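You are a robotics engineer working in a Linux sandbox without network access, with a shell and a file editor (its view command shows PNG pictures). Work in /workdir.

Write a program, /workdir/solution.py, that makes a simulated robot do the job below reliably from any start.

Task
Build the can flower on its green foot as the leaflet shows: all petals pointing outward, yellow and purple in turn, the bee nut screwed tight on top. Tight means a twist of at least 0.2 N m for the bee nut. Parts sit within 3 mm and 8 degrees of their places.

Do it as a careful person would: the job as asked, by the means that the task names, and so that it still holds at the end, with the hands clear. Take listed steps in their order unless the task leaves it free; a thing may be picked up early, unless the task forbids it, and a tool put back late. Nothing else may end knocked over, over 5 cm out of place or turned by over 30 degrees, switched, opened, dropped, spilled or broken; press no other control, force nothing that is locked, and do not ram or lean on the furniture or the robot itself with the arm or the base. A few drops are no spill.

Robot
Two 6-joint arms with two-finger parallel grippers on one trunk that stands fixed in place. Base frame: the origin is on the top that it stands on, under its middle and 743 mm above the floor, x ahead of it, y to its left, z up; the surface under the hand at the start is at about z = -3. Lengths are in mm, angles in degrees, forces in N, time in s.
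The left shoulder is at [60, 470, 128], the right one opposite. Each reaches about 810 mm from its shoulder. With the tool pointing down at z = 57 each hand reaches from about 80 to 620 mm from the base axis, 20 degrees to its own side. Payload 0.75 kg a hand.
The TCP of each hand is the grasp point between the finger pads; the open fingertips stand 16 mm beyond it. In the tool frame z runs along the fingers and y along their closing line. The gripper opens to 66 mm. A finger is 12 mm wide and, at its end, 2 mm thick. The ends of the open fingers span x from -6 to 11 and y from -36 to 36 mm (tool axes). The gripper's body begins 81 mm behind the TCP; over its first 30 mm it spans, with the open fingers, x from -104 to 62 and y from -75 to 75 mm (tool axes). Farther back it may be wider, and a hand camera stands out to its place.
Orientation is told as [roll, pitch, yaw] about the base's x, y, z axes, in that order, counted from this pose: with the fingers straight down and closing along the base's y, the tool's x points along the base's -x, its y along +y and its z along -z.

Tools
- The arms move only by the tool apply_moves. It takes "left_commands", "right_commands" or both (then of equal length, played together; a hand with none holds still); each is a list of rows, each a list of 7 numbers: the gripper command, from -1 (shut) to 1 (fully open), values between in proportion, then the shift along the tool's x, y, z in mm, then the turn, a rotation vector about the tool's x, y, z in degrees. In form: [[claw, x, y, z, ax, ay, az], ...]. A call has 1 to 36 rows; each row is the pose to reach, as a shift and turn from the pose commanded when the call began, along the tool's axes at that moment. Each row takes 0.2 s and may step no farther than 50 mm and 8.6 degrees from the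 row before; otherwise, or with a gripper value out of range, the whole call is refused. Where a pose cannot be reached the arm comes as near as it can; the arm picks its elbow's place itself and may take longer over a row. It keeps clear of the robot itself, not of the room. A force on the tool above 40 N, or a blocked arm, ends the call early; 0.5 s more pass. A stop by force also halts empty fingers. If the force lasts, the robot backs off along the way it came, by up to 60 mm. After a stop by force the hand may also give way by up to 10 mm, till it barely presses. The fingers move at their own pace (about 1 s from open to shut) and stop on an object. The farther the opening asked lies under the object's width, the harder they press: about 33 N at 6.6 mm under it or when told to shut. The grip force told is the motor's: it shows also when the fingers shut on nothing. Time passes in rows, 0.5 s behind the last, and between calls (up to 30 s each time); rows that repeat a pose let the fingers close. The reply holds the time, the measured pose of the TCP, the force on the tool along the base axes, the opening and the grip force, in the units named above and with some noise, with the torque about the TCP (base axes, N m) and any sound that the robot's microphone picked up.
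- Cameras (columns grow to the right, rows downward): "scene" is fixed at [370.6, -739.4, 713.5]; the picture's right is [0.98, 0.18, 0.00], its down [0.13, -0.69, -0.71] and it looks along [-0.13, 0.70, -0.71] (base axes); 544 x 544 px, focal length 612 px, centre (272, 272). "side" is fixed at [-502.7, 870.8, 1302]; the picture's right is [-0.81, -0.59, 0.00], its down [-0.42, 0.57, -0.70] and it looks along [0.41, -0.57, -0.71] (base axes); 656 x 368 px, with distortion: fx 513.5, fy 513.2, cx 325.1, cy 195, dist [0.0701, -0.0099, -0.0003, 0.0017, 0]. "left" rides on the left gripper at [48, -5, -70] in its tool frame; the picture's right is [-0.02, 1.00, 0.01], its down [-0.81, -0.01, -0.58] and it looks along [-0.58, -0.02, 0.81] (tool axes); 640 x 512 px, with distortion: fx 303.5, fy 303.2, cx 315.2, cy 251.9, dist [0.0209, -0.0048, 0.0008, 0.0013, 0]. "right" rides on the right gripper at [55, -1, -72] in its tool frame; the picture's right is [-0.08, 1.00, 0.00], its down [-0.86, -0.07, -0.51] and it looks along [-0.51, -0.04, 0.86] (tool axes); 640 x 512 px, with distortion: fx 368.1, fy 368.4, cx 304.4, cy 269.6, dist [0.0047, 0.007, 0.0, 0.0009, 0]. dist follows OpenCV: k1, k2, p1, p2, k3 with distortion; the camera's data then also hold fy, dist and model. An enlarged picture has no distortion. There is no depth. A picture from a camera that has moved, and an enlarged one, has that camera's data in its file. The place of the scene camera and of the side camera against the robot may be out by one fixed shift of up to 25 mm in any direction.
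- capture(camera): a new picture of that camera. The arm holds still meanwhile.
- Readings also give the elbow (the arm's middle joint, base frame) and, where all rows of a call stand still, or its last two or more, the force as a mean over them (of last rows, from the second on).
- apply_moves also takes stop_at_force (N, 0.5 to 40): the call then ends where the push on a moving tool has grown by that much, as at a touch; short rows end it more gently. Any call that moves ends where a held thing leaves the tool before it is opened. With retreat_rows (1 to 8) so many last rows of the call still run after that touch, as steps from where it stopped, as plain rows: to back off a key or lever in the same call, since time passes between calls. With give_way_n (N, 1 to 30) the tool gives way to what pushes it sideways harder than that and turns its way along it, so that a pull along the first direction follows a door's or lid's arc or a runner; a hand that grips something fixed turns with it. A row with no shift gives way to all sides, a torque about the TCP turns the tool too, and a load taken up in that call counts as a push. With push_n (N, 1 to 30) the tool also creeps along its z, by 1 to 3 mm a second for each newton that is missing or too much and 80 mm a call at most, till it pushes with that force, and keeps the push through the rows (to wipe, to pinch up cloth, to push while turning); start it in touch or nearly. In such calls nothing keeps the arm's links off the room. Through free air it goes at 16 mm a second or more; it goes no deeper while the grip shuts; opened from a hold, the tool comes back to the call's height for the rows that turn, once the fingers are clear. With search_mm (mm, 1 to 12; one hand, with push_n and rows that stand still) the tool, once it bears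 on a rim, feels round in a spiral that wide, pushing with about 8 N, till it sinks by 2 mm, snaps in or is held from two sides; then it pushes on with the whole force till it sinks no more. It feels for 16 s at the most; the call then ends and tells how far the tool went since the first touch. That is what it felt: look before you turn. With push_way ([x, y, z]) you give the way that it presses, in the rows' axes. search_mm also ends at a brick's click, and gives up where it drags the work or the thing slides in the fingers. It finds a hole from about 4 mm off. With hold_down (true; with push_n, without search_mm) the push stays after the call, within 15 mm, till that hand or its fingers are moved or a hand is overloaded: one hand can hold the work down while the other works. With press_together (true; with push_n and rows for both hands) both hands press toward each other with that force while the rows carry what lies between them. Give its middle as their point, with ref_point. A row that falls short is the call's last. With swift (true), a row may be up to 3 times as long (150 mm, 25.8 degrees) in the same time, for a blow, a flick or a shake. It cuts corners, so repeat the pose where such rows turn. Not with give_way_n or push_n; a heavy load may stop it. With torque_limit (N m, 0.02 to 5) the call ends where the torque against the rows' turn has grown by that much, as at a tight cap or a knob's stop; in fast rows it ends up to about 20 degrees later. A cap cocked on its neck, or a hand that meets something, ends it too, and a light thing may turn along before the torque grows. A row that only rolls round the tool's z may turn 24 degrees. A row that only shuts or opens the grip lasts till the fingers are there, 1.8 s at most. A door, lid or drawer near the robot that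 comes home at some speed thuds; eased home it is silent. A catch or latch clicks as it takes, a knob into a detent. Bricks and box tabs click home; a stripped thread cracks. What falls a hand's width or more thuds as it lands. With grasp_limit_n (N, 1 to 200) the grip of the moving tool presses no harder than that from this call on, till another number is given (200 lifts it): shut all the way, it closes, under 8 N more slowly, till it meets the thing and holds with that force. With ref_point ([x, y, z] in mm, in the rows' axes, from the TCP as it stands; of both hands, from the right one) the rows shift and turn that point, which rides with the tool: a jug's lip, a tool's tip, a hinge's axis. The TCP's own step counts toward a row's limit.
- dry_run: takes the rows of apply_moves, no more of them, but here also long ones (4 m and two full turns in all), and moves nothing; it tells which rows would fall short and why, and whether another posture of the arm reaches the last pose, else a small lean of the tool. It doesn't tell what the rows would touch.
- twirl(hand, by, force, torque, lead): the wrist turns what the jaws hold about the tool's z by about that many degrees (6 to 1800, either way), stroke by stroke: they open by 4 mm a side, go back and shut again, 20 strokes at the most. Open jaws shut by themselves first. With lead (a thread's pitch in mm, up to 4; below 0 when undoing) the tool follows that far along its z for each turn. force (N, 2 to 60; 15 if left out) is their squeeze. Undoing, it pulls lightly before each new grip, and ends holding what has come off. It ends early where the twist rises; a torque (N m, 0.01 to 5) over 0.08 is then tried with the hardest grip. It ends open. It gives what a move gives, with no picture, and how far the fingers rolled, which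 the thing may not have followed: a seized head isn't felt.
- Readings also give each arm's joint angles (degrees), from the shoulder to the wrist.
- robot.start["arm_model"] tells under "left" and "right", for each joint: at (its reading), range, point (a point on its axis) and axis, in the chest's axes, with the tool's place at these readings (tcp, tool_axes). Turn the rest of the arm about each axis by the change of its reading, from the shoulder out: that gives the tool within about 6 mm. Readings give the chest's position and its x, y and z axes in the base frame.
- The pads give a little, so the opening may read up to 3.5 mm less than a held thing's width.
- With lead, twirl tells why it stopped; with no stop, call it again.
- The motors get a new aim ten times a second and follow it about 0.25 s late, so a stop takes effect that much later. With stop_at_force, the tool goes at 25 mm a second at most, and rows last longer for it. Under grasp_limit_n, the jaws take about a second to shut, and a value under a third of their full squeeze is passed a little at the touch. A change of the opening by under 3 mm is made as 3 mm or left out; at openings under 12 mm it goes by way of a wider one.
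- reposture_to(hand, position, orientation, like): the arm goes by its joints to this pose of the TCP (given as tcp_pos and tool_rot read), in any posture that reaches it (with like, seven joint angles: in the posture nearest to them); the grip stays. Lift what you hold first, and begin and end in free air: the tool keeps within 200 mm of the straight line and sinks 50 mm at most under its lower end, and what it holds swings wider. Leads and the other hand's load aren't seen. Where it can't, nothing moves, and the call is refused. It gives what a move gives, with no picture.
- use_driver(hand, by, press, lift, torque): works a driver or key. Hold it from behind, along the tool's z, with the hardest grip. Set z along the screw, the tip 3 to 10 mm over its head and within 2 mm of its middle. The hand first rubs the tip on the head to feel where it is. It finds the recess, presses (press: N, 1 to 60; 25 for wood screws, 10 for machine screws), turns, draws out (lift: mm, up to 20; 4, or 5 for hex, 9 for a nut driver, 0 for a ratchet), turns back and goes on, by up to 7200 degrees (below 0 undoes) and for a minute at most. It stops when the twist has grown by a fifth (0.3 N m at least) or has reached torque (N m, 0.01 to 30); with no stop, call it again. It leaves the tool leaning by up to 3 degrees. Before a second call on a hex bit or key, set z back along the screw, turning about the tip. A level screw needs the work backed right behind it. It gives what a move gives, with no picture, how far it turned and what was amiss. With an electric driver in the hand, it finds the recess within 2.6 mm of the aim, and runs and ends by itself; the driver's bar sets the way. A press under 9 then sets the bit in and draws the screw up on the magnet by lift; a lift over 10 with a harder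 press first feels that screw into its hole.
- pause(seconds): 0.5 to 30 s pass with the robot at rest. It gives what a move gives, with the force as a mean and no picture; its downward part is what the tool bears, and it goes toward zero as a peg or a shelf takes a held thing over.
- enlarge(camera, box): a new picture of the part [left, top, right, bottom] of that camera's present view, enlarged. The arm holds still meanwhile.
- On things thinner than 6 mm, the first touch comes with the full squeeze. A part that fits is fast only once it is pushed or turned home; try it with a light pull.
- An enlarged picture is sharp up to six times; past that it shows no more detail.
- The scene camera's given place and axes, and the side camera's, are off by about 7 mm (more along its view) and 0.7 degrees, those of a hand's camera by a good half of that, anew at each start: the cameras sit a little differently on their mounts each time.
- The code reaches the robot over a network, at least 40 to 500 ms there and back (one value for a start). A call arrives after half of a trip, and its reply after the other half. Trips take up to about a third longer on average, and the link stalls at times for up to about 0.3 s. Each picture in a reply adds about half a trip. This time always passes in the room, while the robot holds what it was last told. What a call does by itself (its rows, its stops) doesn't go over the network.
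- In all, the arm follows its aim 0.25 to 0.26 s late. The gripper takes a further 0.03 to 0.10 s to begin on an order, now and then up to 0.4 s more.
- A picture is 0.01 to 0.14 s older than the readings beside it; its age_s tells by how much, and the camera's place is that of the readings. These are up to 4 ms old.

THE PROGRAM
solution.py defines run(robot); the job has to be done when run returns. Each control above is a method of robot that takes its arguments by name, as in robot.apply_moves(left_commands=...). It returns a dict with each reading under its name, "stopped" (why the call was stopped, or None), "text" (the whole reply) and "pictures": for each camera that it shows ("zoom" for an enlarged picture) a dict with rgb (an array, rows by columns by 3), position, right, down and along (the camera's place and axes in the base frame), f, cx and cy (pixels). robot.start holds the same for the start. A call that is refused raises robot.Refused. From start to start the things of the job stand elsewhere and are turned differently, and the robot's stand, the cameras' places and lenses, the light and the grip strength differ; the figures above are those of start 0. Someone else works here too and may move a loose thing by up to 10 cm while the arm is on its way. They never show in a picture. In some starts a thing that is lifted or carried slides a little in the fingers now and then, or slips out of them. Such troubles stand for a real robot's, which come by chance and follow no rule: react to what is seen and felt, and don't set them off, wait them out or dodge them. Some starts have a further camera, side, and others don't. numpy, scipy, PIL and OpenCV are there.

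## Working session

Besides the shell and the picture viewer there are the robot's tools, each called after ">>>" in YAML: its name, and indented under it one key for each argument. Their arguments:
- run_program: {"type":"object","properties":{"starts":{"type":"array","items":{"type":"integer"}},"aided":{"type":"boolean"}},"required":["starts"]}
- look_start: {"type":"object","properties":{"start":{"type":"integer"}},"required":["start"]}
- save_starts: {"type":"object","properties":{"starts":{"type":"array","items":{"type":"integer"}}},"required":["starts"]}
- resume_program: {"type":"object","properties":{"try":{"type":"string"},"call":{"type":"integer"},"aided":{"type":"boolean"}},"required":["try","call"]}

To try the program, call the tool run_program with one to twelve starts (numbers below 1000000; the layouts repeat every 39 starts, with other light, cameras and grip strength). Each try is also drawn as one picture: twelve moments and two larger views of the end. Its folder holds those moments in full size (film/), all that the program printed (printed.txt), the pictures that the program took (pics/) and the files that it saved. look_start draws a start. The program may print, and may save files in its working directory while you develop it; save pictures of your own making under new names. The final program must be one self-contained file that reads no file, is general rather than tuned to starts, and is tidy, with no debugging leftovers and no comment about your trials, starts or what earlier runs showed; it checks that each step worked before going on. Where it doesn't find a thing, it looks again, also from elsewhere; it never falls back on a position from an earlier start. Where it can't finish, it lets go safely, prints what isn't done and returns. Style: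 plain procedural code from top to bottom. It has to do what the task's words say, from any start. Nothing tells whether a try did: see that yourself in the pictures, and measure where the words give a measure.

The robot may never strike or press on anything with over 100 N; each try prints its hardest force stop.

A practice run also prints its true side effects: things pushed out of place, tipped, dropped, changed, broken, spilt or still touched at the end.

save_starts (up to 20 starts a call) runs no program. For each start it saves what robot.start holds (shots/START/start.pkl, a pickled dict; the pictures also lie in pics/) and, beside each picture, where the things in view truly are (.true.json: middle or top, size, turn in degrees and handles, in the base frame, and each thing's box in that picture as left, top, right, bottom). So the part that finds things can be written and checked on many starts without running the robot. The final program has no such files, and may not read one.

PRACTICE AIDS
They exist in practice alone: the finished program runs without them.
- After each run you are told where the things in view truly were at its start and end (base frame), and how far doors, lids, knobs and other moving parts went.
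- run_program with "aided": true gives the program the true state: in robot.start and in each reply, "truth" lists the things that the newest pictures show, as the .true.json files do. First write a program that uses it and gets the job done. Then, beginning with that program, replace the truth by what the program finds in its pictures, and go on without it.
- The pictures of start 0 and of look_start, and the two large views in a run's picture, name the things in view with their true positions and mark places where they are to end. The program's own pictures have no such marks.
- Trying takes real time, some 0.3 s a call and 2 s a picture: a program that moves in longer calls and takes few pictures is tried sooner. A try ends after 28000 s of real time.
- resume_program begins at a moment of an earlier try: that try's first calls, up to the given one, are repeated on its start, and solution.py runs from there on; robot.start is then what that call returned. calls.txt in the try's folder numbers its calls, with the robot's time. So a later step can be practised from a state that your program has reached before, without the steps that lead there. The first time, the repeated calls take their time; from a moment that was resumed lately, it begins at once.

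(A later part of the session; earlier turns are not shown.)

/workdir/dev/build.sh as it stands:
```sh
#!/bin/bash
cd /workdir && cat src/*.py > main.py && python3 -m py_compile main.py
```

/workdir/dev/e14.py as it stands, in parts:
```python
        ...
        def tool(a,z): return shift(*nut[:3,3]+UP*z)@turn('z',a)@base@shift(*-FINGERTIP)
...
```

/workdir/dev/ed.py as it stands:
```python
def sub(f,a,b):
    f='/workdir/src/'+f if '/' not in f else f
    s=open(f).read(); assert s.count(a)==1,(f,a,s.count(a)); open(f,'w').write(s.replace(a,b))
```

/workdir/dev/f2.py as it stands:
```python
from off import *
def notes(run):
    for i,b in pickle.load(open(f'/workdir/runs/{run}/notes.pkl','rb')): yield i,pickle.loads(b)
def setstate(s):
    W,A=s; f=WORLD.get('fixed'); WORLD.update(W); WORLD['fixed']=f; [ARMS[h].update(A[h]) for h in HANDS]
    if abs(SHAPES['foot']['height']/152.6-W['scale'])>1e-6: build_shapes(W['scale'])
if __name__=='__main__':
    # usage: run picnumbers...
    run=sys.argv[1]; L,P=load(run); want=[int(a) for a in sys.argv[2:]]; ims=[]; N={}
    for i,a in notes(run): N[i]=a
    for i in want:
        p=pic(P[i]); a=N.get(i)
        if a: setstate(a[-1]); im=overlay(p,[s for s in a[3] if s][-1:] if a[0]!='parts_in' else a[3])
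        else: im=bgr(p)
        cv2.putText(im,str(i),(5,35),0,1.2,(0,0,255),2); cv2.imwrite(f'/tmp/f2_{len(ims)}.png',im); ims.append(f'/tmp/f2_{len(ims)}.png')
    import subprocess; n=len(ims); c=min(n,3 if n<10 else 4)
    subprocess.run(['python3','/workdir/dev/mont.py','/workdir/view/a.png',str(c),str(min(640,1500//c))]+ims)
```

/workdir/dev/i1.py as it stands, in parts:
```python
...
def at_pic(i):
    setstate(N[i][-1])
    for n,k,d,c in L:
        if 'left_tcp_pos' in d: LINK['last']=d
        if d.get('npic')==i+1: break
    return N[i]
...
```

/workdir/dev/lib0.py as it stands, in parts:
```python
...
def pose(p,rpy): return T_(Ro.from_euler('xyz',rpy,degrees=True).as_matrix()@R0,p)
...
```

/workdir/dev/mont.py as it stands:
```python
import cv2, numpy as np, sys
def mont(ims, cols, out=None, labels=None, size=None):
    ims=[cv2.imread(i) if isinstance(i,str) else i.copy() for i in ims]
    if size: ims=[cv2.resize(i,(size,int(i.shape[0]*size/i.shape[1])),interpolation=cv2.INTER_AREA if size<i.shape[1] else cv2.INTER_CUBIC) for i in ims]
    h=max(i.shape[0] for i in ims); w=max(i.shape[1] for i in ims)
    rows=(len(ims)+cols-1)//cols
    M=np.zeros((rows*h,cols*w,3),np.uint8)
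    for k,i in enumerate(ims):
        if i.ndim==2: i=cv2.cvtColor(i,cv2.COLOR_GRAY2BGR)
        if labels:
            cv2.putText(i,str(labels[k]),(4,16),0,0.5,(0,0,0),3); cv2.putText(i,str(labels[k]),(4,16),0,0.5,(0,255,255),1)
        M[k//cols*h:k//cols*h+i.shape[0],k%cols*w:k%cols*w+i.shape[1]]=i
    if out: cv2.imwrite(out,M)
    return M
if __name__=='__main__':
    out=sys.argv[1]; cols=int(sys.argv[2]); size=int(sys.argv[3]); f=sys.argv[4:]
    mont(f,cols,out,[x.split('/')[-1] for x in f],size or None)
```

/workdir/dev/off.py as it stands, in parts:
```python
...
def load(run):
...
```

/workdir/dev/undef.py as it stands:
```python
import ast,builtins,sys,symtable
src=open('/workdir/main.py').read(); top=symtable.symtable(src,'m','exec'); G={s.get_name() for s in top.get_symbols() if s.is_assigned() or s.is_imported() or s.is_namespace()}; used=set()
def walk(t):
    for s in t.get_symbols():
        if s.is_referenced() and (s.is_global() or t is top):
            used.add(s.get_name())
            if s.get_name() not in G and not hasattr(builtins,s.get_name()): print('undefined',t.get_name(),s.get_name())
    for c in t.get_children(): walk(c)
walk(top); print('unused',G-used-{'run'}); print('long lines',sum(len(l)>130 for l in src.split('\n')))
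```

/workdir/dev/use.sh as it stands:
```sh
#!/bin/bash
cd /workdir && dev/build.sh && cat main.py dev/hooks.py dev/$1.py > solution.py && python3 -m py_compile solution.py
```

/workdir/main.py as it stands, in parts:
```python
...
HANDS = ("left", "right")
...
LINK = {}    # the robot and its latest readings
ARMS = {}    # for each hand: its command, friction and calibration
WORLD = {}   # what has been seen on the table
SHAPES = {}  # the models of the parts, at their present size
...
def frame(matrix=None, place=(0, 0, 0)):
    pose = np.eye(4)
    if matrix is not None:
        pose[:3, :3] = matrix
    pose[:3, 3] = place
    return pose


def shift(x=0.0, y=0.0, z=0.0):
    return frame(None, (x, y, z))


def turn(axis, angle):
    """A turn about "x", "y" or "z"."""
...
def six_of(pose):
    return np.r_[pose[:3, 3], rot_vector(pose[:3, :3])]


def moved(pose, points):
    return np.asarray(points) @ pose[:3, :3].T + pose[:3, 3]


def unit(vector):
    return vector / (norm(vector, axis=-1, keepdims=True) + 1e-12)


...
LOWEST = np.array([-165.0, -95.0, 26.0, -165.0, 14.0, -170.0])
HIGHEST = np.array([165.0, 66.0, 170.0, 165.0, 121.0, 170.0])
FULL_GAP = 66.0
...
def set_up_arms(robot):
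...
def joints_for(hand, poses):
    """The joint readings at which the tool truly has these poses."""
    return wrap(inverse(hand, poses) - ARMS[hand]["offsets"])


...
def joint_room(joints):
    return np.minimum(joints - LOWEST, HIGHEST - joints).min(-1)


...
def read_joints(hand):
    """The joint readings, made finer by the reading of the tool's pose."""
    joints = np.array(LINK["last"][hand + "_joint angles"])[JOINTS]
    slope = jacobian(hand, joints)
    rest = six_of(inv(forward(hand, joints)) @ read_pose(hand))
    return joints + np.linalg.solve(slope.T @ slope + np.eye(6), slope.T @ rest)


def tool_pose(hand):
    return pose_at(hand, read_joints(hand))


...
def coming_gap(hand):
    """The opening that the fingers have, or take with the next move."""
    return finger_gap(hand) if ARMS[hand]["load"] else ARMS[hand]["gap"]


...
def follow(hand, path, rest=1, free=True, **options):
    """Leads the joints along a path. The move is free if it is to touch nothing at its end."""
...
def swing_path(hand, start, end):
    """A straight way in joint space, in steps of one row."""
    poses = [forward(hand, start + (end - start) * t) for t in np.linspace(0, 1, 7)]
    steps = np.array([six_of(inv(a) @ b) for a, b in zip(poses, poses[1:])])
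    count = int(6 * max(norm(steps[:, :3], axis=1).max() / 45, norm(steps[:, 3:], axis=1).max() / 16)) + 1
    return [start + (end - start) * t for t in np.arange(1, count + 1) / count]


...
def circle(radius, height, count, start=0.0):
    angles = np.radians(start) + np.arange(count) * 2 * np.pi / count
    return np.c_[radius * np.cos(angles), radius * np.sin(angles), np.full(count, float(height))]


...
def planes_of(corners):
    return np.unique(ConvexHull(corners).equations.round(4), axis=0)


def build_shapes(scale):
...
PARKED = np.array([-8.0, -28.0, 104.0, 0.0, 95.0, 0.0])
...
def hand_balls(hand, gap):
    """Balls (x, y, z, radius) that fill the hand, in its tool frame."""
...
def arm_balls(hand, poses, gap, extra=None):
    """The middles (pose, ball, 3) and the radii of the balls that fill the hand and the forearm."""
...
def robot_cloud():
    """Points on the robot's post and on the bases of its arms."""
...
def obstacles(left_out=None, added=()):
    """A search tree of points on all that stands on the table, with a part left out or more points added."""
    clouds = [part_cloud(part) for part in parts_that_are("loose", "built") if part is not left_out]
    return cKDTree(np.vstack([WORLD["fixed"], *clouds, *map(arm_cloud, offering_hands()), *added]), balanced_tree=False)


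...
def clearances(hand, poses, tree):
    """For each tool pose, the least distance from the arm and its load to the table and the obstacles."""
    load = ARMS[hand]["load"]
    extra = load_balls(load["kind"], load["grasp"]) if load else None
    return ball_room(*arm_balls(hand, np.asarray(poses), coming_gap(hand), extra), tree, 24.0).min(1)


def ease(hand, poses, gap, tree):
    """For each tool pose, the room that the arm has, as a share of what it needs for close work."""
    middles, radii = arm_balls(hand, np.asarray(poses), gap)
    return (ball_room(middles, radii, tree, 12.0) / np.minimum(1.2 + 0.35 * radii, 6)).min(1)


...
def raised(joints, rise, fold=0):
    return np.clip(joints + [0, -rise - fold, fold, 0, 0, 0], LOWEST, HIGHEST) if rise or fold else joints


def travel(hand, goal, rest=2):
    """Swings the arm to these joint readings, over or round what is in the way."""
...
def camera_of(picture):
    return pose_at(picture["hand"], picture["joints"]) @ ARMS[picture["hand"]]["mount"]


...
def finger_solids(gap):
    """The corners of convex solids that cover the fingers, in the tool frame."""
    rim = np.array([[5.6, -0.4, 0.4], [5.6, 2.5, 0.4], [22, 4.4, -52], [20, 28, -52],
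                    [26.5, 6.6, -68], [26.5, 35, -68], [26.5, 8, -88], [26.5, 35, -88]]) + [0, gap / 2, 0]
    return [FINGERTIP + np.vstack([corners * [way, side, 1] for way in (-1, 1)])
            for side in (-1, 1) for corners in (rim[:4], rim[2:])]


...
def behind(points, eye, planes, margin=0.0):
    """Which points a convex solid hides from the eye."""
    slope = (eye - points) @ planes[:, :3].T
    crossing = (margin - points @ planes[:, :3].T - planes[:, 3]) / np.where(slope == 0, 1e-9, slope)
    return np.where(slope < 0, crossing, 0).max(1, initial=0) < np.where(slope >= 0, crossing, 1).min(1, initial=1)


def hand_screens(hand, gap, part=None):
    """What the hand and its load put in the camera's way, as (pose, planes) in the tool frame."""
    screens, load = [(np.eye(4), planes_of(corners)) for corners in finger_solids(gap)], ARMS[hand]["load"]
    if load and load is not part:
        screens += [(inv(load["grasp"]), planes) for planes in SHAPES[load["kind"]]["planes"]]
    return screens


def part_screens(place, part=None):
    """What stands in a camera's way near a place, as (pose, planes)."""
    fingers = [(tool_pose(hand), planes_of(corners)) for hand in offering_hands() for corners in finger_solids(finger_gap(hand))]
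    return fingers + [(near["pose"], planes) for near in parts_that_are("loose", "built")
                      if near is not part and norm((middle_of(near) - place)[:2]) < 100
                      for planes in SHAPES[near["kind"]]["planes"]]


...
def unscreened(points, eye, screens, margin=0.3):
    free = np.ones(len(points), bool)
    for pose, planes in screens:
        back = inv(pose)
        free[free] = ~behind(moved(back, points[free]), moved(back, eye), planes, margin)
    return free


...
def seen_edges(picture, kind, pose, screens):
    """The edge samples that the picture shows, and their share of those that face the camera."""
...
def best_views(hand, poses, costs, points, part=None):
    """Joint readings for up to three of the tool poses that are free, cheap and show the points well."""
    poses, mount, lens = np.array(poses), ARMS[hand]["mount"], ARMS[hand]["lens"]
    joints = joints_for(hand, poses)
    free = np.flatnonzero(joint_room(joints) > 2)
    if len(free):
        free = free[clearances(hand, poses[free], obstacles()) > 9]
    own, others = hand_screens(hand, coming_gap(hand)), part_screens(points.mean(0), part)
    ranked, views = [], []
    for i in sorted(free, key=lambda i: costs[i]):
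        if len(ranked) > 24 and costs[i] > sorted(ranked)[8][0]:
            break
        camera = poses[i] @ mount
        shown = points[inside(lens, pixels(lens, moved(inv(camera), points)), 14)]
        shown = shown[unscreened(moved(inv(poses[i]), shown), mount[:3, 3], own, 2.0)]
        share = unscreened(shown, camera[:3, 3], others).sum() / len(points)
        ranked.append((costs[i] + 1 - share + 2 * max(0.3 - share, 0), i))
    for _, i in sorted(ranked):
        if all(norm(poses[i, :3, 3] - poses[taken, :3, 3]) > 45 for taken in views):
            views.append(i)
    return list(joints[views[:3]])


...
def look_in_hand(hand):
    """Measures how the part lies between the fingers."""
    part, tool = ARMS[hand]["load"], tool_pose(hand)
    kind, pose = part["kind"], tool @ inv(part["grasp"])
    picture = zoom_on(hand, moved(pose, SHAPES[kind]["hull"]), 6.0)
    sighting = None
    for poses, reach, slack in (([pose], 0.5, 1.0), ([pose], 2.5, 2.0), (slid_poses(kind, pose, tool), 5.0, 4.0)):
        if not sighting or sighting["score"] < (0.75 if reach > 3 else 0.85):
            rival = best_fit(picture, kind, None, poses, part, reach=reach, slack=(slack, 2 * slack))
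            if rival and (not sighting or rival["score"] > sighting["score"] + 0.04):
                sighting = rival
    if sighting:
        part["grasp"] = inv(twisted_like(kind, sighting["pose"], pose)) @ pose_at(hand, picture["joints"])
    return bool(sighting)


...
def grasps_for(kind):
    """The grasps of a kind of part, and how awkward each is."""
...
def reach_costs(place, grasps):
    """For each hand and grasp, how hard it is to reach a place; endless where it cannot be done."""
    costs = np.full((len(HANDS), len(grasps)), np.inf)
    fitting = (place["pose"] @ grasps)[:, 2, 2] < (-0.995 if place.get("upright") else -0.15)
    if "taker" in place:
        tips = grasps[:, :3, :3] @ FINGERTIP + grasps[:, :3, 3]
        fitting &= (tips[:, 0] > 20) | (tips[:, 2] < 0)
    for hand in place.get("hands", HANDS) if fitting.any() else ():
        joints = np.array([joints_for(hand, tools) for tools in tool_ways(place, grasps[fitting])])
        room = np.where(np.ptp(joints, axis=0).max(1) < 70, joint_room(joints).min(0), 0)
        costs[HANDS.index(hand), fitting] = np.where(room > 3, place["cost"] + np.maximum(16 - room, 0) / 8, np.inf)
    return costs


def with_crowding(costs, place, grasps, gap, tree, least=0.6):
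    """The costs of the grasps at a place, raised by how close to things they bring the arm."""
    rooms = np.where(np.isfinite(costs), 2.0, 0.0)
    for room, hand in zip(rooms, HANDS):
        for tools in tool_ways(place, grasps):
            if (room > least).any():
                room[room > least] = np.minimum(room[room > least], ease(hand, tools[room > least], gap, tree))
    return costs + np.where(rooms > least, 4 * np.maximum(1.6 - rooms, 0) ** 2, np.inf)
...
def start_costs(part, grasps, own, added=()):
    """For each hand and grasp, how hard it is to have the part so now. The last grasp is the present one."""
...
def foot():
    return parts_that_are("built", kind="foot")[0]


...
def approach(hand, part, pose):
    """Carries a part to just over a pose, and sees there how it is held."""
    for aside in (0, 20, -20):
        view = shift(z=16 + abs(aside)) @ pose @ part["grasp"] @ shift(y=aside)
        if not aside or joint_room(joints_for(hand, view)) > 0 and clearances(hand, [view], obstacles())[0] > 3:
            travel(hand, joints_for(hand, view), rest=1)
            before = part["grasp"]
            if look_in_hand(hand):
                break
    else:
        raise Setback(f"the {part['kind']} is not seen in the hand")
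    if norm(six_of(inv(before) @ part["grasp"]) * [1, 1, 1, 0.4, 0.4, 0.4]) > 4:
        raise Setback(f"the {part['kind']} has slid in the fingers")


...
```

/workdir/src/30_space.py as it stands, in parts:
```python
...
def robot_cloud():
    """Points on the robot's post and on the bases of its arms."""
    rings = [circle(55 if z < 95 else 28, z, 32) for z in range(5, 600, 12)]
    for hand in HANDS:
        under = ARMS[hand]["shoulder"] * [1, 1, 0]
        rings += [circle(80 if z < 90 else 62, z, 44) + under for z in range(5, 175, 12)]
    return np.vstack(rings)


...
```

```bash
cd /workdir/dev && cat k3.py i1.py | head -70; grep -h "body" ../runs/039_start20/dbg.txt | head; python3 - <<'E'
import pickle
L=pickle.load(open('/workdir/runs/039_start20/log.pkl','rb'))
n=0
for name,k,d,c in L:
    if 'body' in d.get('text','') and name!='start':
        print(d['text'][:700]); n+=1
        if n>0: break
E
```

```text
from i1 import *
import main
for i in map(int,sys.argv[2:]):
    a=at_pic(i); hand=a[1]; part=WORLD['parts'][a[2]]; p=pic(P[i]); main.zoom_on=lambda *a: p; t=time.time()
    if a[0]=='in_hand':
        ARMS[hand]['load']=part; b=part['grasp']; r=look_in_hand(hand); print(i,r,six_of(inv(b)@part['grasp']),time.time()-t)
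    else:
        b=part['pose']; r=look_at(hand,part); print(i,r,part['pose'][:3,2:].T,time.time()-t)
from f2 import *
run=sys.argv[1]; L,P=load(run); N=dict(notes(run))
W,A=pickle.load(open(sorted(glob.glob(f'/workdir/runs/{run}/state_*.pkl'))[0],'rb')); WORLD.update(W)
def at_pic(i):
    setstate(N[i][-1])
    for n,k,d,c in L:
        if 'left_tcp_pos' in d: LINK['last']=d
        if d.get('npic')==i+1: break
    return N[i]
def desc(m):
    if not m: return 'NONE'
    g=m['grasp']; return '%.1f %s az %.0f lean %.0f steps %d'%(m['cost'],m['hand'][0],wrap(bearing(g[:3,1])-90),np.degrees(np.arctan2(g[2,0],-g[2,2])),m['steps'])
if __name__=='__main__':
  for i in map(int,sys.argv[2:]):
    a=at_pic(i); part=WORLD['parts'][a[2]]; hand=a[1]; ARMS[hand]['load']=part
    print(moved(part['grasp'],FINGERTIP), part['grasp'][:3,2], part['pose'][:3,3], foot()['pose'][:3,3])
    tree=obstacles(part); g=part['grasp'][None]
    for pl in goals_for(part):
        print(pl['slot'],reach_costs(pl,g).ravel(),[ (joints_for(hand,t[0]).round(), ease(hand,t,grip_width(part['kind'])+PLAY,tree).round(2)) for t in tool_ways(pl,g)])
    t=time.time(); print(desc(plan(part,goals_for(part))),time.time()-t, np.array(free_spots(part,tree)))
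t: 814.4
left_tcp_pos: [205.2, 422.8, 50.0]
left_tool_rot: [-1.3, 13.2, 36.9]
left_ft_force: [5.4, -1.5, 0.2]
left_ft_torque: [0.05, 0.29, -0.07]
left_finger_gap: 44.5
left_gripper_force: 0.0
left_joint angles: [5.2, -22.0, 0.0, 149.9, 11.2, 61.6, 36.0]
left_elbow: [3.0, 475.0, 428.0]
left hand out of reach, approached as far as the arm can: row 10 (row 10: the arm would meet the robot's body; short by 4.0 mm and 1.0 degrees)
right_tcp_pos: [291.5, -502.1, 295.8]
right_tool_rot: [0.3, -8.9, -7.8]
right_ft_force: [3.1, -0.9, 2.2]
right_ft_torque: [0.02, -0.12, 0.05]
right_finger_gap: 44.5
right_gripper_force: 0.1
right_joint angles: [-8.2, -28.0, 0.0, 104.0, 0.3, 95.1, -0.4]
right_elbow: [-27
```

```bash
cd /workdir && mkdir -p old && cp -r src old/src_v7 && cd dev && cat > /tmp/e.py <<'E'
from ed import sub
sub('70_planning.py','''        costs[HANDS.index(hand), fitting] = np.where(room > 3, place["cost"] + np.maximum(16 - room, 0) / 8, np.inf)
    return costs
''','''        costs[HANDS.index(hand), fitting] = np.where(room > 3, place["cost"] + np.maximum(16 - room, 0) / 8, np.inf)
        if "slot" in place:
            costs[HANDS.index(hand)] += 3 * behind_rod(hand, shift(z=26) @ place["pose"], grasps)
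    return costs


def behind_rod(hand, pose, grasps):
    """With which grasps the rod stands between the hand's camera and a part in this pose."""
    local = inv(foot()["pose"]) @ pose
    return behind((local @ grasps @ ARMS[hand]["mount"])[:, :3, 3], local[:3, 3], SHAPES["foot"]["planes"][1], 4.0)
''')
sub('65_looking.py','''    sighting = None
    for poses, reach, slack in (([pose], 0.5, 1.0)''','''    points = moved(pose, seen_edges(picture, kind, pose, hand_screens(hand, picture["gap"], part, tool))[0][:, :3])
    if unscreened(points, camera_of(picture)[:3, 3], part_screens(pose[:3, 3], part)).sum() < 0.6 * len(points):
        return False
    sighting = None
    for poses, reach, slack in (([pose], 0.5, 1.0)''')
sub('65_looking.py','''    """Measures how the part lies between the fingers."""''','''    """Measures how the part lies between the fingers, unless other things hide it."""''')
sub('50_fitting.py','''def hand_screens(hand, gap, part=None):
    """What the hand and its load put in the camera's way, as (pose, planes) in the tool frame."""
    screens, load = [(np.eye(4), planes_of(corners)) for corners in finger_solids(gap)], ARMS[hand]["load"]
    if load and load is not part:
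        screens += [(inv(load["grasp"]), planes) for planes in SHAPES[load["kind"]]["planes"]]''','''def hand_screens(hand, tool, gap, part=None):
    """What the hand and its load put in the camera's way, as (pose, planes)."""
    screens, load = [(tool, planes_of(corners)) for corners in finger_solids(gap)], ARMS[hand]["load"]
    if load and load is not part:
        screens += [(tool @ inv(load["grasp"]), planes) for planes in SHAPES[load["kind"]]["planes"]]''')
sub('65_looking.py','hand_screens(hand, picture["gap"], part, tool)','hand_screens(hand, tool, picture["gap"], part)')
sub('50_fitting.py','''    return [(tool @ pose, planes) for pose, planes in hand_screens(picture["hand"], picture["gap"], part)] + \\
        part_screens(place, part)''','''    return hand_screens(picture["hand"], tool, picture["gap"], part) + part_screens(place, part)''')
sub('65_looking.py','hand_screens(hand, coming_gap(hand))','hand_screens(hand, np.eye(4), coming_gap(hand))')
sub('80_handling.py','''    for aside in (0, 20, -20):
        view = shift(z=16 + abs(aside)) @ pose @ part["grasp"] @ shift(y=aside)
        if not aside or joint_room(joints_for(hand, view)) > 0 and clearances(hand, [view], obstacles())[0] > 3:
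            travel(hand, joints_for(hand, view), rest=1)
            before = part["grasp"]
            if look_in_hand(hand):''','''    before = part["grasp"]
    for rise, aside in ((0, 0), (20, 20), (20, -20), (30, 0), (60, 0)):
        view = shift(z=16 + rise) @ pose @ before @ shift(y=aside)
        if not rise or joint_room(joints_for(hand, view)) > 0 and clearances(hand, [view], obstacles())[0] > 3:
            travel(hand, joints_for(hand, view), rest=1)
            if look_in_hand(hand):''')
E
python3 - < /tmp/e.py; grep -n "hand_screens" ../src/*.py; cd .. && dev/build.sh && cd dev && cat > m1.py <<'E'
from i1 import *
import main
for i in sorted(N):
    a=N[i]
    if a[0]!='in_hand': continue
    a=at_pic(i); hand=a[1]; part=WORLD['parts'][a[2]]; ARMS[hand]['load']=part
    d=P[i]; p=pic(d); tool=tool_pose(hand); pose=tool@inv(part['grasp']); kind=part['kind']
    pts=moved(pose,seen_edges(p,kind,pose,hand_screens(hand,tool,p['gap'],part))[0][:,:3])
    r=unscreened(pts,camera_of(p)[:3,3],part_screens(pose[:3,3],part)).mean()
    if r<0.72: print(i,kind[:7],'z%.0f'%pose[2,3],'%.2f'%r,['%.2f'%s['score'] if s else None for s in a[3]],end='; ')
print()
E
export OMP_NUM_THREADS=1; for s in 17 18 21 14; do python3 m1.py 039_start$s; done
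```

```text
../src/50_fitting.py:20:def hand_screens(hand, tool, gap, part=None):
../src/50_fitting.py:38:    return hand_screens(picture["hand"], tool, picture["gap"], part) + part_screens(place, part)
../src/65_looking.py:13:    own, others = hand_screens(hand, np.eye(4), coming_gap(hand)), part_screens(points.mean(0), part)
../src/65_looking.py:227:    points = moved(pose, seen_edges(picture, kind, pose, hand_screens(hand, tool, picture["gap"], part))[0][:, :3])
209 large p z95 0.10 [None, None, None]; 211 large p z97 0.19 [None, None, None]; 213 large p z96 0.13 [None, None, None]; 215 large p z95 0.38 ['0.88']; 217 large p z71 0.03 [None, None, None]; 231 large p z70 0.27 [None, None, '0.88']; 238 large p z70 0.67 ['0.87']; 245 large p z70 0.62 ['0.84', '0.87']; 
212 large p z102 0.28 [None, None, '0.90']; 214 large p z105 0.40 ['0.87']; 217 large p z104 0.29 [None, None, '0.95']; 220 large p z103 0.29 [None, None, '0.89']; 240 large p z103 0.64 ['0.87']; 242 large p z77 0.34 ['0.90']; 312 small p z113 0.70 ['0.88']; 
184 large p z101 0.19 [None, None, None]; 186 large p z101 0.46 ['0.85']; 189 large p z101 0.22 [None, None, None]; 191 large p z102 0.18 [None, None, '0.59']; 205 large p z100 0.35 ['0.88']; 208 large p z103 0.58 ['0.77', '0.79']; 210 large p z76 0.33 ['0.91']; 
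183 large p z68 0.27 [None, None, None]; 190 large p z68 0.24 [None, None, '0.67']; 197 large p z71 0.49 ['0.97']; 259 small p z102 0.43 [None, None, '0.80']; 
```

```bash
cd /workdir && sed -i 's/\.sum() < 0\.6 \* len(points)/.sum() < 0.5 * len(points)/' src/65_looking.py && cat > dev/e20.py <<'E'
def run(robot):
    set_up_arms(robot); rng=np.random.default_rng(1); out=[]
    for hand in HANDS:
        follow(hand, swing_path(hand, read_joints(hand), raised(read_joints(hand), 15))+swing_path(hand, raised(read_joints(hand), 15), PARKED), 2)
    for hand in HANDS:
        n=0
        while n<260:
            sh=ARMS[hand]['shoulder']; a=rng.uniform(-130,130); r=rng.uniform(110,260)
            p=sh*[1,1,0]+circle(r,rng.uniform(12,60),1,a)[0]
            if n%3==2: p=circle(rng.uniform(70,190),rng.uniform(12,60),1,rng.uniform(-100,100))[0]
            pose=shift(*p)@turn('z',rng.uniform(0,360))@turn('y',180+rng.uniform(0,35))@turn('z',rng.uniform(0,360))
            if joint_room(joints_for(hand,pose))<3: continue
            n+=1; back=inv(ARMS[hand]['command']); hi=shift(z=120)@shift(*unit((p-sh)*[1,1,0])*70 if n%3 else unit(p*[1,1,0])*90)@pose
            rows=[np.r_[1,six_of(back@q)].tolist() for q in (hi,pose)]
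            try: r=robot.dry_run(**{hand+'_commands':rows}); out.append((hand,pose,hi,r['text']))
            except robot.Refused as e: out.append((hand,pose,hi,'REF '+str(e)))
    pickle.dump((out,ARMS),open('dry.pkl','wb')); print(out[0][3],out[1][3])
E
dev/use.sh e20
```

```text
(no output)
```

>>> run_program:
  starts: [20]
  aided: true

```text
start 20: the program ran to its end; ended at 94 s after 522 calls; force stops 0; side effects: none; picture: runs/040_start20/film.png
truly, at the start (base frame, mm): flower foot middle [341.0, 109.0, 67.0], turned -166.0 degrees; long stem bead middle [305.0, 193.0, 7.0], turned -117.0 degrees; pair of leaves middle [420.0, 256.0, 2.0], turned -84.0 degrees; long stem bead middle [206.0, -152.0, 7.0], turned -99.0 degrees; large slotted disc middle [405.0, -23.0, 7.0], turned 62.0 degrees; spacer bead middle [326.0, 467.0, 3.0], turned 174.0 degrees; small slotted disc middle [214.0, 172.0, 7.0], turned -43.0 degrees; domed bead middle [507.0, -114.0, 2.0], turned 20.0 degrees; large petal middle [608.0, -164.0, -2.0], turned -132.0 degrees; large petal middle [234.0, 97.0, -2.0], turned 170.0 degrees; large petal middle [283.0, -193.0, -2.0], turned -64.0 degrees; large petal middle [306.0, -1.0, -2.0], turned 113.0 degrees; large petal middle [121.0, 72.0, -2.0], turned -169.0 degrees; large petal middle [373.0, -196.0, -2.0], turned -103.0 degrees; small petal middle [242.0, 470.0, 6.0], turned 177.0 degrees; small petal middle [270.0, 384.0, 7.0], turned -154.0 degrees
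truly, at the end (base frame, mm): flower foot middle [341.0, 109.0, 67.0], turned -166.0 degrees; long stem bead middle [305.0, 193.0, 7.0], turned -117.0 degrees; pair of leaves middle [420.0, 256.0, 2.0], turned -84.0 degrees; long stem bead middle [206.0, -152.0, 7.0], turned -99.0 degrees; large slotted disc middle [405.0, -23.0, 7.0], turned 62.0 degrees; spacer bead middle [326.0, 467.0, 3.0], turned 174.0 degrees; small slotted disc middle [214.0, 172.0, 7.0], turned -43.0 degrees; domed bead middle [507.0, -114.0, 2.0], turned 20.0 degrees; large petal middle [608.0, -164.0, -2.0], turned -132.0 degrees; large petal middle [234.0, 97.0, -2.0], turned 170.0 degrees; large petal middle [283.0, -193.0, -2.0], turned -64.0 degrees; large petal middle [306.0, -1.0, -2.0], turned 113.0 degrees; large petal middle [121.0, 72.0, -2.0], turned -169.0 degrees; large petal middle [373.0, -196.0, -2.0], turned -103.0 degrees; small petal middle [242.0, 470.0, 6.0], turned 177.0 degrees; small petal middle [270.0, 384.0, 7.0], turned -154.0 degrees
every row is in reach every row is in reach
```

```bash
cd /workdir/dev && cat > m2.py <<'E'
import sys,pickle,re; sys.path.insert(0,'/workdir')
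from main import *
np.set_printoptions(precision=0,suppress=True,linewidth=200)
out,A=pickle.load(open('/workdir/runs/040_start20/dry.pkl','rb')); ARMS.update(A)
import collections
print(collections.Counter(re.sub(r'[\d.]+ (mm|deg)','N',t)[:150] for _,_,_,t in out).most_common(8))
rows=[]
for h,p,hi,t in out:
    sh=ARMS[h]['shoulder']; b=moved(p,[0,0,-81]); bad='body' in t
    m,r=arm_balls(h,p[None],66.); m=m[0]; hb=hand_balls(h,66.); n=len(hb)
    d=norm((m-sh)[:n,:2],axis=1)-r[:n]; d0=norm(m[:,:2],axis=1)-r
    rows.append((bad,norm((b-sh)[:2]),d.min(),d.argmin(),m[d.argmin(),2],d0.min(),d0.argmin(),m[d0.argmin(),2],joints_for(h,p)[2],float((re.findall(r'short by ([\d.]+)',t) or [0])[-1])))
R=np.array(rows); B=R[:,0]>0; near=R[:,1]<330
print(B.sum(),(B&near).sum())
for e in range(20,150,10):
    s=near&(R[:,2]>=e)&(R[:,2]<e+10); print(e,s.sum(),B[s].sum(),end=' | ')
print()
for e in range(80,240,10):
    s=near&(R[:,1]>=e)&(R[:,1]<e+10); print(e,s.sum(),B[s].sum(),end=' | ')
print()
for e in range(-20,120,10):
    s=~near&(R[:,5]>=e)&(R[:,5]<e+10); print(e,s.sum(),B[s].sum(),end=' | ')
E
python3 m2.py
```

```text
[('every row is in reach', 265), ("right hand would fall short: row 2 (row 2: the arm would meet the robot's body; short by N and Nrees; no clear posture reaches the last pose from here", 58), ('left hand would fall short: row 1, 2 (row 1: joint 6 at its end (1 is at the shoulder); short by N and Nrees; another posture of the arm reaches the l', 42), ("left hand would fall short: row 2 (row 2: the arm would meet the robot's body; short by N and Nrees; no clear posture reaches the last pose from here;", 29), ("left hand would fall short: row 2 (row 2: the arm would meet the robot's body; short by N and Nrees; no clear posture reaches the last pose from here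)", 28), ('right hand would fall short: row 1, 2 (row 1: joint 6 at its end (1 is at the shoulder); short by N and Nrees; another posture of the arm reaches the ', 24), ('right hand would fall short: row 1, 2 (row 1: joint 6 at its end (1 is at the shoulder); short by N and Nrees; no clear posture reaches the last pose ', 21), ('left hand would fall short: row 1, 2 (row 1: joint 6 at its end (1 is at the shoulder); short by N and Nrees; no clear posture reaches the last pose f', 19)]
115 88
20 6 5 | 30 14 8 | 40 12 8 | 50 19 13 | 60 22 12 | 70 26 14 | 80 21 11 | 90 25 8 | 100 26 1 | 110 33 0 | 120 23 0 | 130 23 0 | 140 18 0 | 
80 0 0 | 90 2 2 | 100 2 2 | 110 14 13 | 120 11 9 | 130 22 15 | 140 22 12 | 150 25 16 | 160 29 13 | 170 23 4 | 180 24 1 | 190 32 0 | 200 22 0 | 210 21 1 | 220 21 0 | 230 28 0 | 
-20 13 6 | -10 18 6 | 0 15 4 | 10 6 1 | 20 9 3 | 30 18 1 | 40 8 0 | 50 19 0 | 60 7 0 | 70 12 0 | 80 8 0 | 90 2 0 | 100 2 0 | 110 1 0 | 
```

```bash
cd /workdir/dev && cat >> m2.py <<'E'
print('\n--- clean')
ok=np.array(['joint' not in t for _,_,_,t in out])
for col,rng_,sel in ((2,range(20,130,10),near),(1,range(110,220,10),near),(8,range(125,170,5),near),(5,range(-20,60,10),~near)):
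    for e in rng_:
        s=ok&sel&(R[:,col]>=e)&(R[:,col]<e+rng_.step); print(e,s.sum(),B[s].sum(),end=' | ')
    print()
print(R[ok&near&~B&(R[:,2]<85)][:,1:5].T)
print(R[ok&near&B&(R[:,2]>85)][:,[1,2,3,4,9]].T)
print(R[ok&~near&B&(R[:,5]>5)][:,[5,6,7,9]].T)
print(hand_balls('left',66.)[54:].T)
print([t for _,_,_,t in out if 'body' in t and 'lean' in t][:1])
E
python3 m2.py | sed -n '/--- clean/,$p'
```

```text
--- clean
20 5 5 | 30 10 8 | 40 8 8 | 50 13 13 | 60 17 12 | 70 19 14 | 80 17 11 | 90 21 8 | 100 24 1 | 110 29 0 | 120 18 0 | 
110 13 13 | 120 9 9 | 130 17 15 | 140 18 12 | 150 19 16 | 160 25 13 | 170 18 4 | 180 19 1 | 190 29 0 | 200 16 0 | 210 15 1 | 
125 15 0 | 130 19 0 | 135 37 0 | 140 37 2 | 145 39 2 | 150 59 22 | 155 42 26 | 160 32 28 | 165 8 8 | 
-20 10 6 | -10 9 6 | 0 14 4 | 10 4 1 | 20 7 3 | 30 13 1 | 40 7 0 | 50 11 0 | 
[[205. 138. 187. 132. 144. 148. 191. 143. 142. 162. 149. 148. 166.]
 [ 82.  66.  72.  63.  36.  36.  70.  70.  71.  69.  76.  75.  67.]
 [ 68.  66.  68.  66.  68.  68.  68.  66.  66.  68.  66.  72.  68.]
 [157. 105. 169. 103. 174. 129. 177. 112. 102. 174. 136. 240. 167.]]
[[179. 162. 172. 146. 181. 171. 168. 176. 168. 163. 165.]
 [ 94.  98. 101.  88.  98.  91.  99.  99.  94.  88.  96.]
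 [ 65.  66.  66.  66.  54.  38.  60.  41.  60.  65.   2.]
 [103. 132.  81. 110.  97.  99. 114.  85.  94. 104.   6.]
 [  4.  36.   4.  18.  16.  38.  15.  35.  20.  26.  41.]]
[[ 27.   5.   9.  12.  33.  20.  23.]
 [ 54.  59.  65.  59.  59.  68.  66.]
 [112. 116. 101. 104. 142. 178.  71.]
 [  3.  28.  20.  18.   5.  22.  16.]]
[[ -16.  -16.  -16.  -16.  -16.  -16.   12.   12.   12.   12.   12.   12.   52.   35.  -90.  -52.   -8.   -8.   -8.]
 [ -62.  -37.  -12.   12.   37.   62.  -62.  -37.  -12.   12.   37.   62.   -9.    0.    0.    0.    0.    0.    0.]
 [ -93.  -93.  -93.  -93.  -93.  -93.  -93.  -93.  -93.  -93.  -93.  -93.  -81. -102. -117. -120. -128. -165. -200.]
 [  21.   21.   21.   21.   21.   21.   21.   21.   21.   21.   21.   21.   19.   22.   44.   30.   42.   42.   42.]]
[]
```

```bash
cd /workdir && sed -i 's/HIGHEST = np.array(\[165.0, 66.0, 170.0,/HIGHEST = np.array([165.0, 66.0, 152.0,/' src/10_arm.py && grep -n "SURVEY" -A4 src/60_survey.py | head -20; dev/build.sh; cd dev; cat > m3.py <<'E'
import sys,pickle,glob; sys.path.insert(0,'/workdir')
from main import *
import json
for s in range(39):
    T=[]
    for f in glob.glob(f'/workdir/shots/{s}/pics/*.true.json'):
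        j=json.load(open(f)); T+= j if isinstance(j,list) else j.get('things',[])
    d=sorted({(round(min(norm(np.array((t.get('middle') or t.get('top'))[:2])-[60,y]) for y in (470,-470))),t['name']) for t in T})[:1]
    if d and d[0][0]<200: print(s,d,end=' ')
E
python3 m3.py
```

```text
3:SURVEY = np.array([[75, -40, 130, -5, 35, -160], [65, 10, 65, -30, 80, -150], [60, -15, 95, -25, 110, -85],
4-                   [45, 30, 35, 25, 105, 130], [30, -10, 105, 10, 40, 120], [-25, -40, 120, 35, 115, 45],
5-                   [20, -5, 90, -40, 95, -65], [15, -40, 120, -30, 65, -155]], float)
6-PATCH_AREAS = {"foot": (2500, 11000), "bead": (130, 650), "leaves": (200, 2300), "large disc": (2200, 7500),
7-               "small disc": (1600, 5500), "large petal": (35, 2600), "small petal": (35, 1800),
--
241:    for hand, joints in itertools.product(HANDS, SURVEY):
242-        attempt(survey_from, hand, joints, views)
243-    calibrate(rounds=3)
244-    ranked = sorted(WORLD["parts"], key=lambda part: -sum(sighting["score"] ** 2 for sighting in part["sightings"]))
245-    ranked = [part for part in ranked if -6 < lowest_point(part) < 25]Traceback (most recent call last):
  File "/workdir/dev/m3.py", line 8, in <module>
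    d=sorted({(round(min(norm(np.array((t.get('middle') or t.get('top'))[:2])-[60,y]) for y in (470,-470))),t['name']) for t in T})[:1]
                     ~~~^^^^^^^^^^^^^^^^^^^^^^^^^^^^^^^^^^^^^^^^^^^^^^^^^^^^^^^^^^^^^^^^^^^^^^^^^^^^^^^^^^
  File "/workdir/dev/m3.py", line 8, in <genexpr>
    d=sorted({(round(min(norm(np.array((t.get('middle') or t.get('top'))[:2])-[60,y]) for y in (470,-470))),t['name']) for t in T})[:1]
                                       ~~~~~~~~~~~~~~~~~~~~~~~~~~~~~~~~~^^^^
TypeError: 'NoneType' object is not subscriptable
```

```bash
cd /workdir/dev; sed -i "s/for t in T})/for t in T if t.get('middle')})/" m3.py; python3 m3.py; python3 -c "
import json,glob
print(str(json.load(open(glob.glob('/workdir/shots/20/pics/*.true.json')[0])))[:300])"; cat > m4.py <<'E'
import sys,pickle,glob; sys.path.insert(0,'/workdir')
from main import *
from f2 import load
L,P=load('039_start20')
fs=sorted(glob.glob('/workdir/runs/039_start20/state_*.pkl'),key=lambda f:int(f.split('_')[-1][:-4]))
W,A=pickle.load(open(fs[0],'rb')); WORLD.update(W); ARMS.update(A); build_shapes(W['scale']); LINK['last']=L[0][2]
for p in WORLD['parts']:
    d=min(norm((p['pose'][:3,3]-ARMS[h]['shoulder'])[:2]) for h in HANDS)
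    if d<200:
        g,o=grasps_for(p['kind']); c=start_costs(p,g,o); k=np.unravel_index(c.argmin(),c.shape); t=p['pose']@g[k[1]]
        print(p['kind'],round(d),np.isfinite(c).sum(),c.min(),joints_for(HANDS[k[0]],t).round(),norm((moved(t,[0,0,-81])-ARMS[HANDS[k[0]]]['shoulder'])[:2]))
E
python3 m4.py
```

```text
{'time_s': 0.0, 'things': [{'name': 'flower foot', 'centre': [341.0, 109.0, 67.0], 'size': [92.0, 92.0, 141.0], 'yaw': -166.0, 'tilt': 0, 'foot_top_z': [-4.0, 138.0], 'box': [257, 133, 260, 145]}, {'name': 'long stem bead', 'centre': [305.0, 193.0, 7.0], 'size': [17.0, 17.0, 20.0], 'yaw': -117.0, 't
small petal 191 123 0.9626807571900877 [  2.  -3. 138.  -2.  58.  -2.] 221.08690470917486
small petal 134 33 3.0485703299509486 [  5.  -9. 149.  12.  61.  20.] 164.92227232469168
```

```bash
cd /workdir && sed -i 's/HIGHEST = np.array(\[165.0, 66.0, 152.0,/HIGHEST = np.array([165.0, 66.0, 162.0,/' src/10_arm.py && cd dev && cat > /tmp/e.py <<'E'
from ed import sub
sub('30_space.py','''    """Points on the robot's post and on the bases of its arms."""''','''    """Points on the robot's post, and as near to the bases of its arms as it lets a hand come."""''')
sub('30_space.py','circle(80 if z < 90 else 62, z, 44)','circle(80 if z < 60 else 96 if z < 130 else 62, z, 44)')
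E
python3 - < /tmp/e.py; cd ..; dev/build.sh; cd dev; python3 m4.py; sed -i "s/t.get('middle')/t.get('centre')/g" m3.py; python3 m3.py; cd ..; dev/use.sh full
```

```text
small petal 191 192 0.2087812843767655 [  2.  -9. 144.  -2.  51.  -2.] 208.56543675131155
small petal 134 76 1.6227755293434885 [ 16. -23. 156.   5.  51.  35.] 145.50730524707382
0 [(176, 'large petal')] 1 [(175, 'spacer bead')] 4 [(176, 'small petal')] 8 [(179, 'large petal')] 9 [(197, 'large petal')] 11 [(199, 'large petal')] 12 [(164, 'small petal')] 13 [(196, 'small petal')] 14 [(177, 'large petal')] 15 [(194, 'long stem bead')] 17 [(138, 'domed bead')] 18 [(183, 'small petal')] 20 [(182, 'small petal')] 21 [(177, 'small petal')] 23 [(175, 'large petal')] 29 [(157, 'large petal')] 32 [(188, 'large petal')] 33 [(170, 'large petal')] 34 [(180, 'large petal')] 36 [(173, 'large petal')] 38 [(185, 'small petal')] 
```

```bash
cd /workdir/dev; sed -i "s/^for p in WORLD/WORLD['fixed']=np.vstack([WORLD['fixed'],robot_cloud()])\nfor p in WORLD/" m4.py; python3 m4.py; cat >> m2.py <<'E'
print('--- ease')
WORLD['table']=-30; tree=cKDTree(robot_cloud())
E=np.array([ease(h,[p],66.,tree)[0] for h,p,_,_ in out])
for sel in (near,~near):
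    for a,b in ((-99,0),(0,.6),(.6,1.2),(1.2,1.6),(1.6,9)):
        s=ok&sel&(E>=a)&(E<b); print(a,s.sum(),B[s].sum(),end=' | ')
    print()
E
python3 m2.py | sed -n '/--- ease/,$p'
```

```text
small petal 191 169 0.2087812843767655 [  2.  -9. 144.  -2.  51.  -2.] 208.56543675131155
small petal 134 31 1.7985703299509486 [  5.  -9. 149.  12.  61.  20.] 164.92227232469168
--- ease
-99 98 81 | 0 9 3 | 0.6 14 4 | 1.2 8 0 | 1.6 169 0 | 
-99 58 27 | 0 4 0 | 0.6 8 0 | 1.2 3 0 | 1.6 39 0 | 
```

```bash
cd /workdir; sed -i 's/else 96 if z < 130/else 100 if z < 130/' src/30_space.py; dev/use.sh full; python3 dev/undef.py | tail
```

```text
unused set()
long lines 0
```

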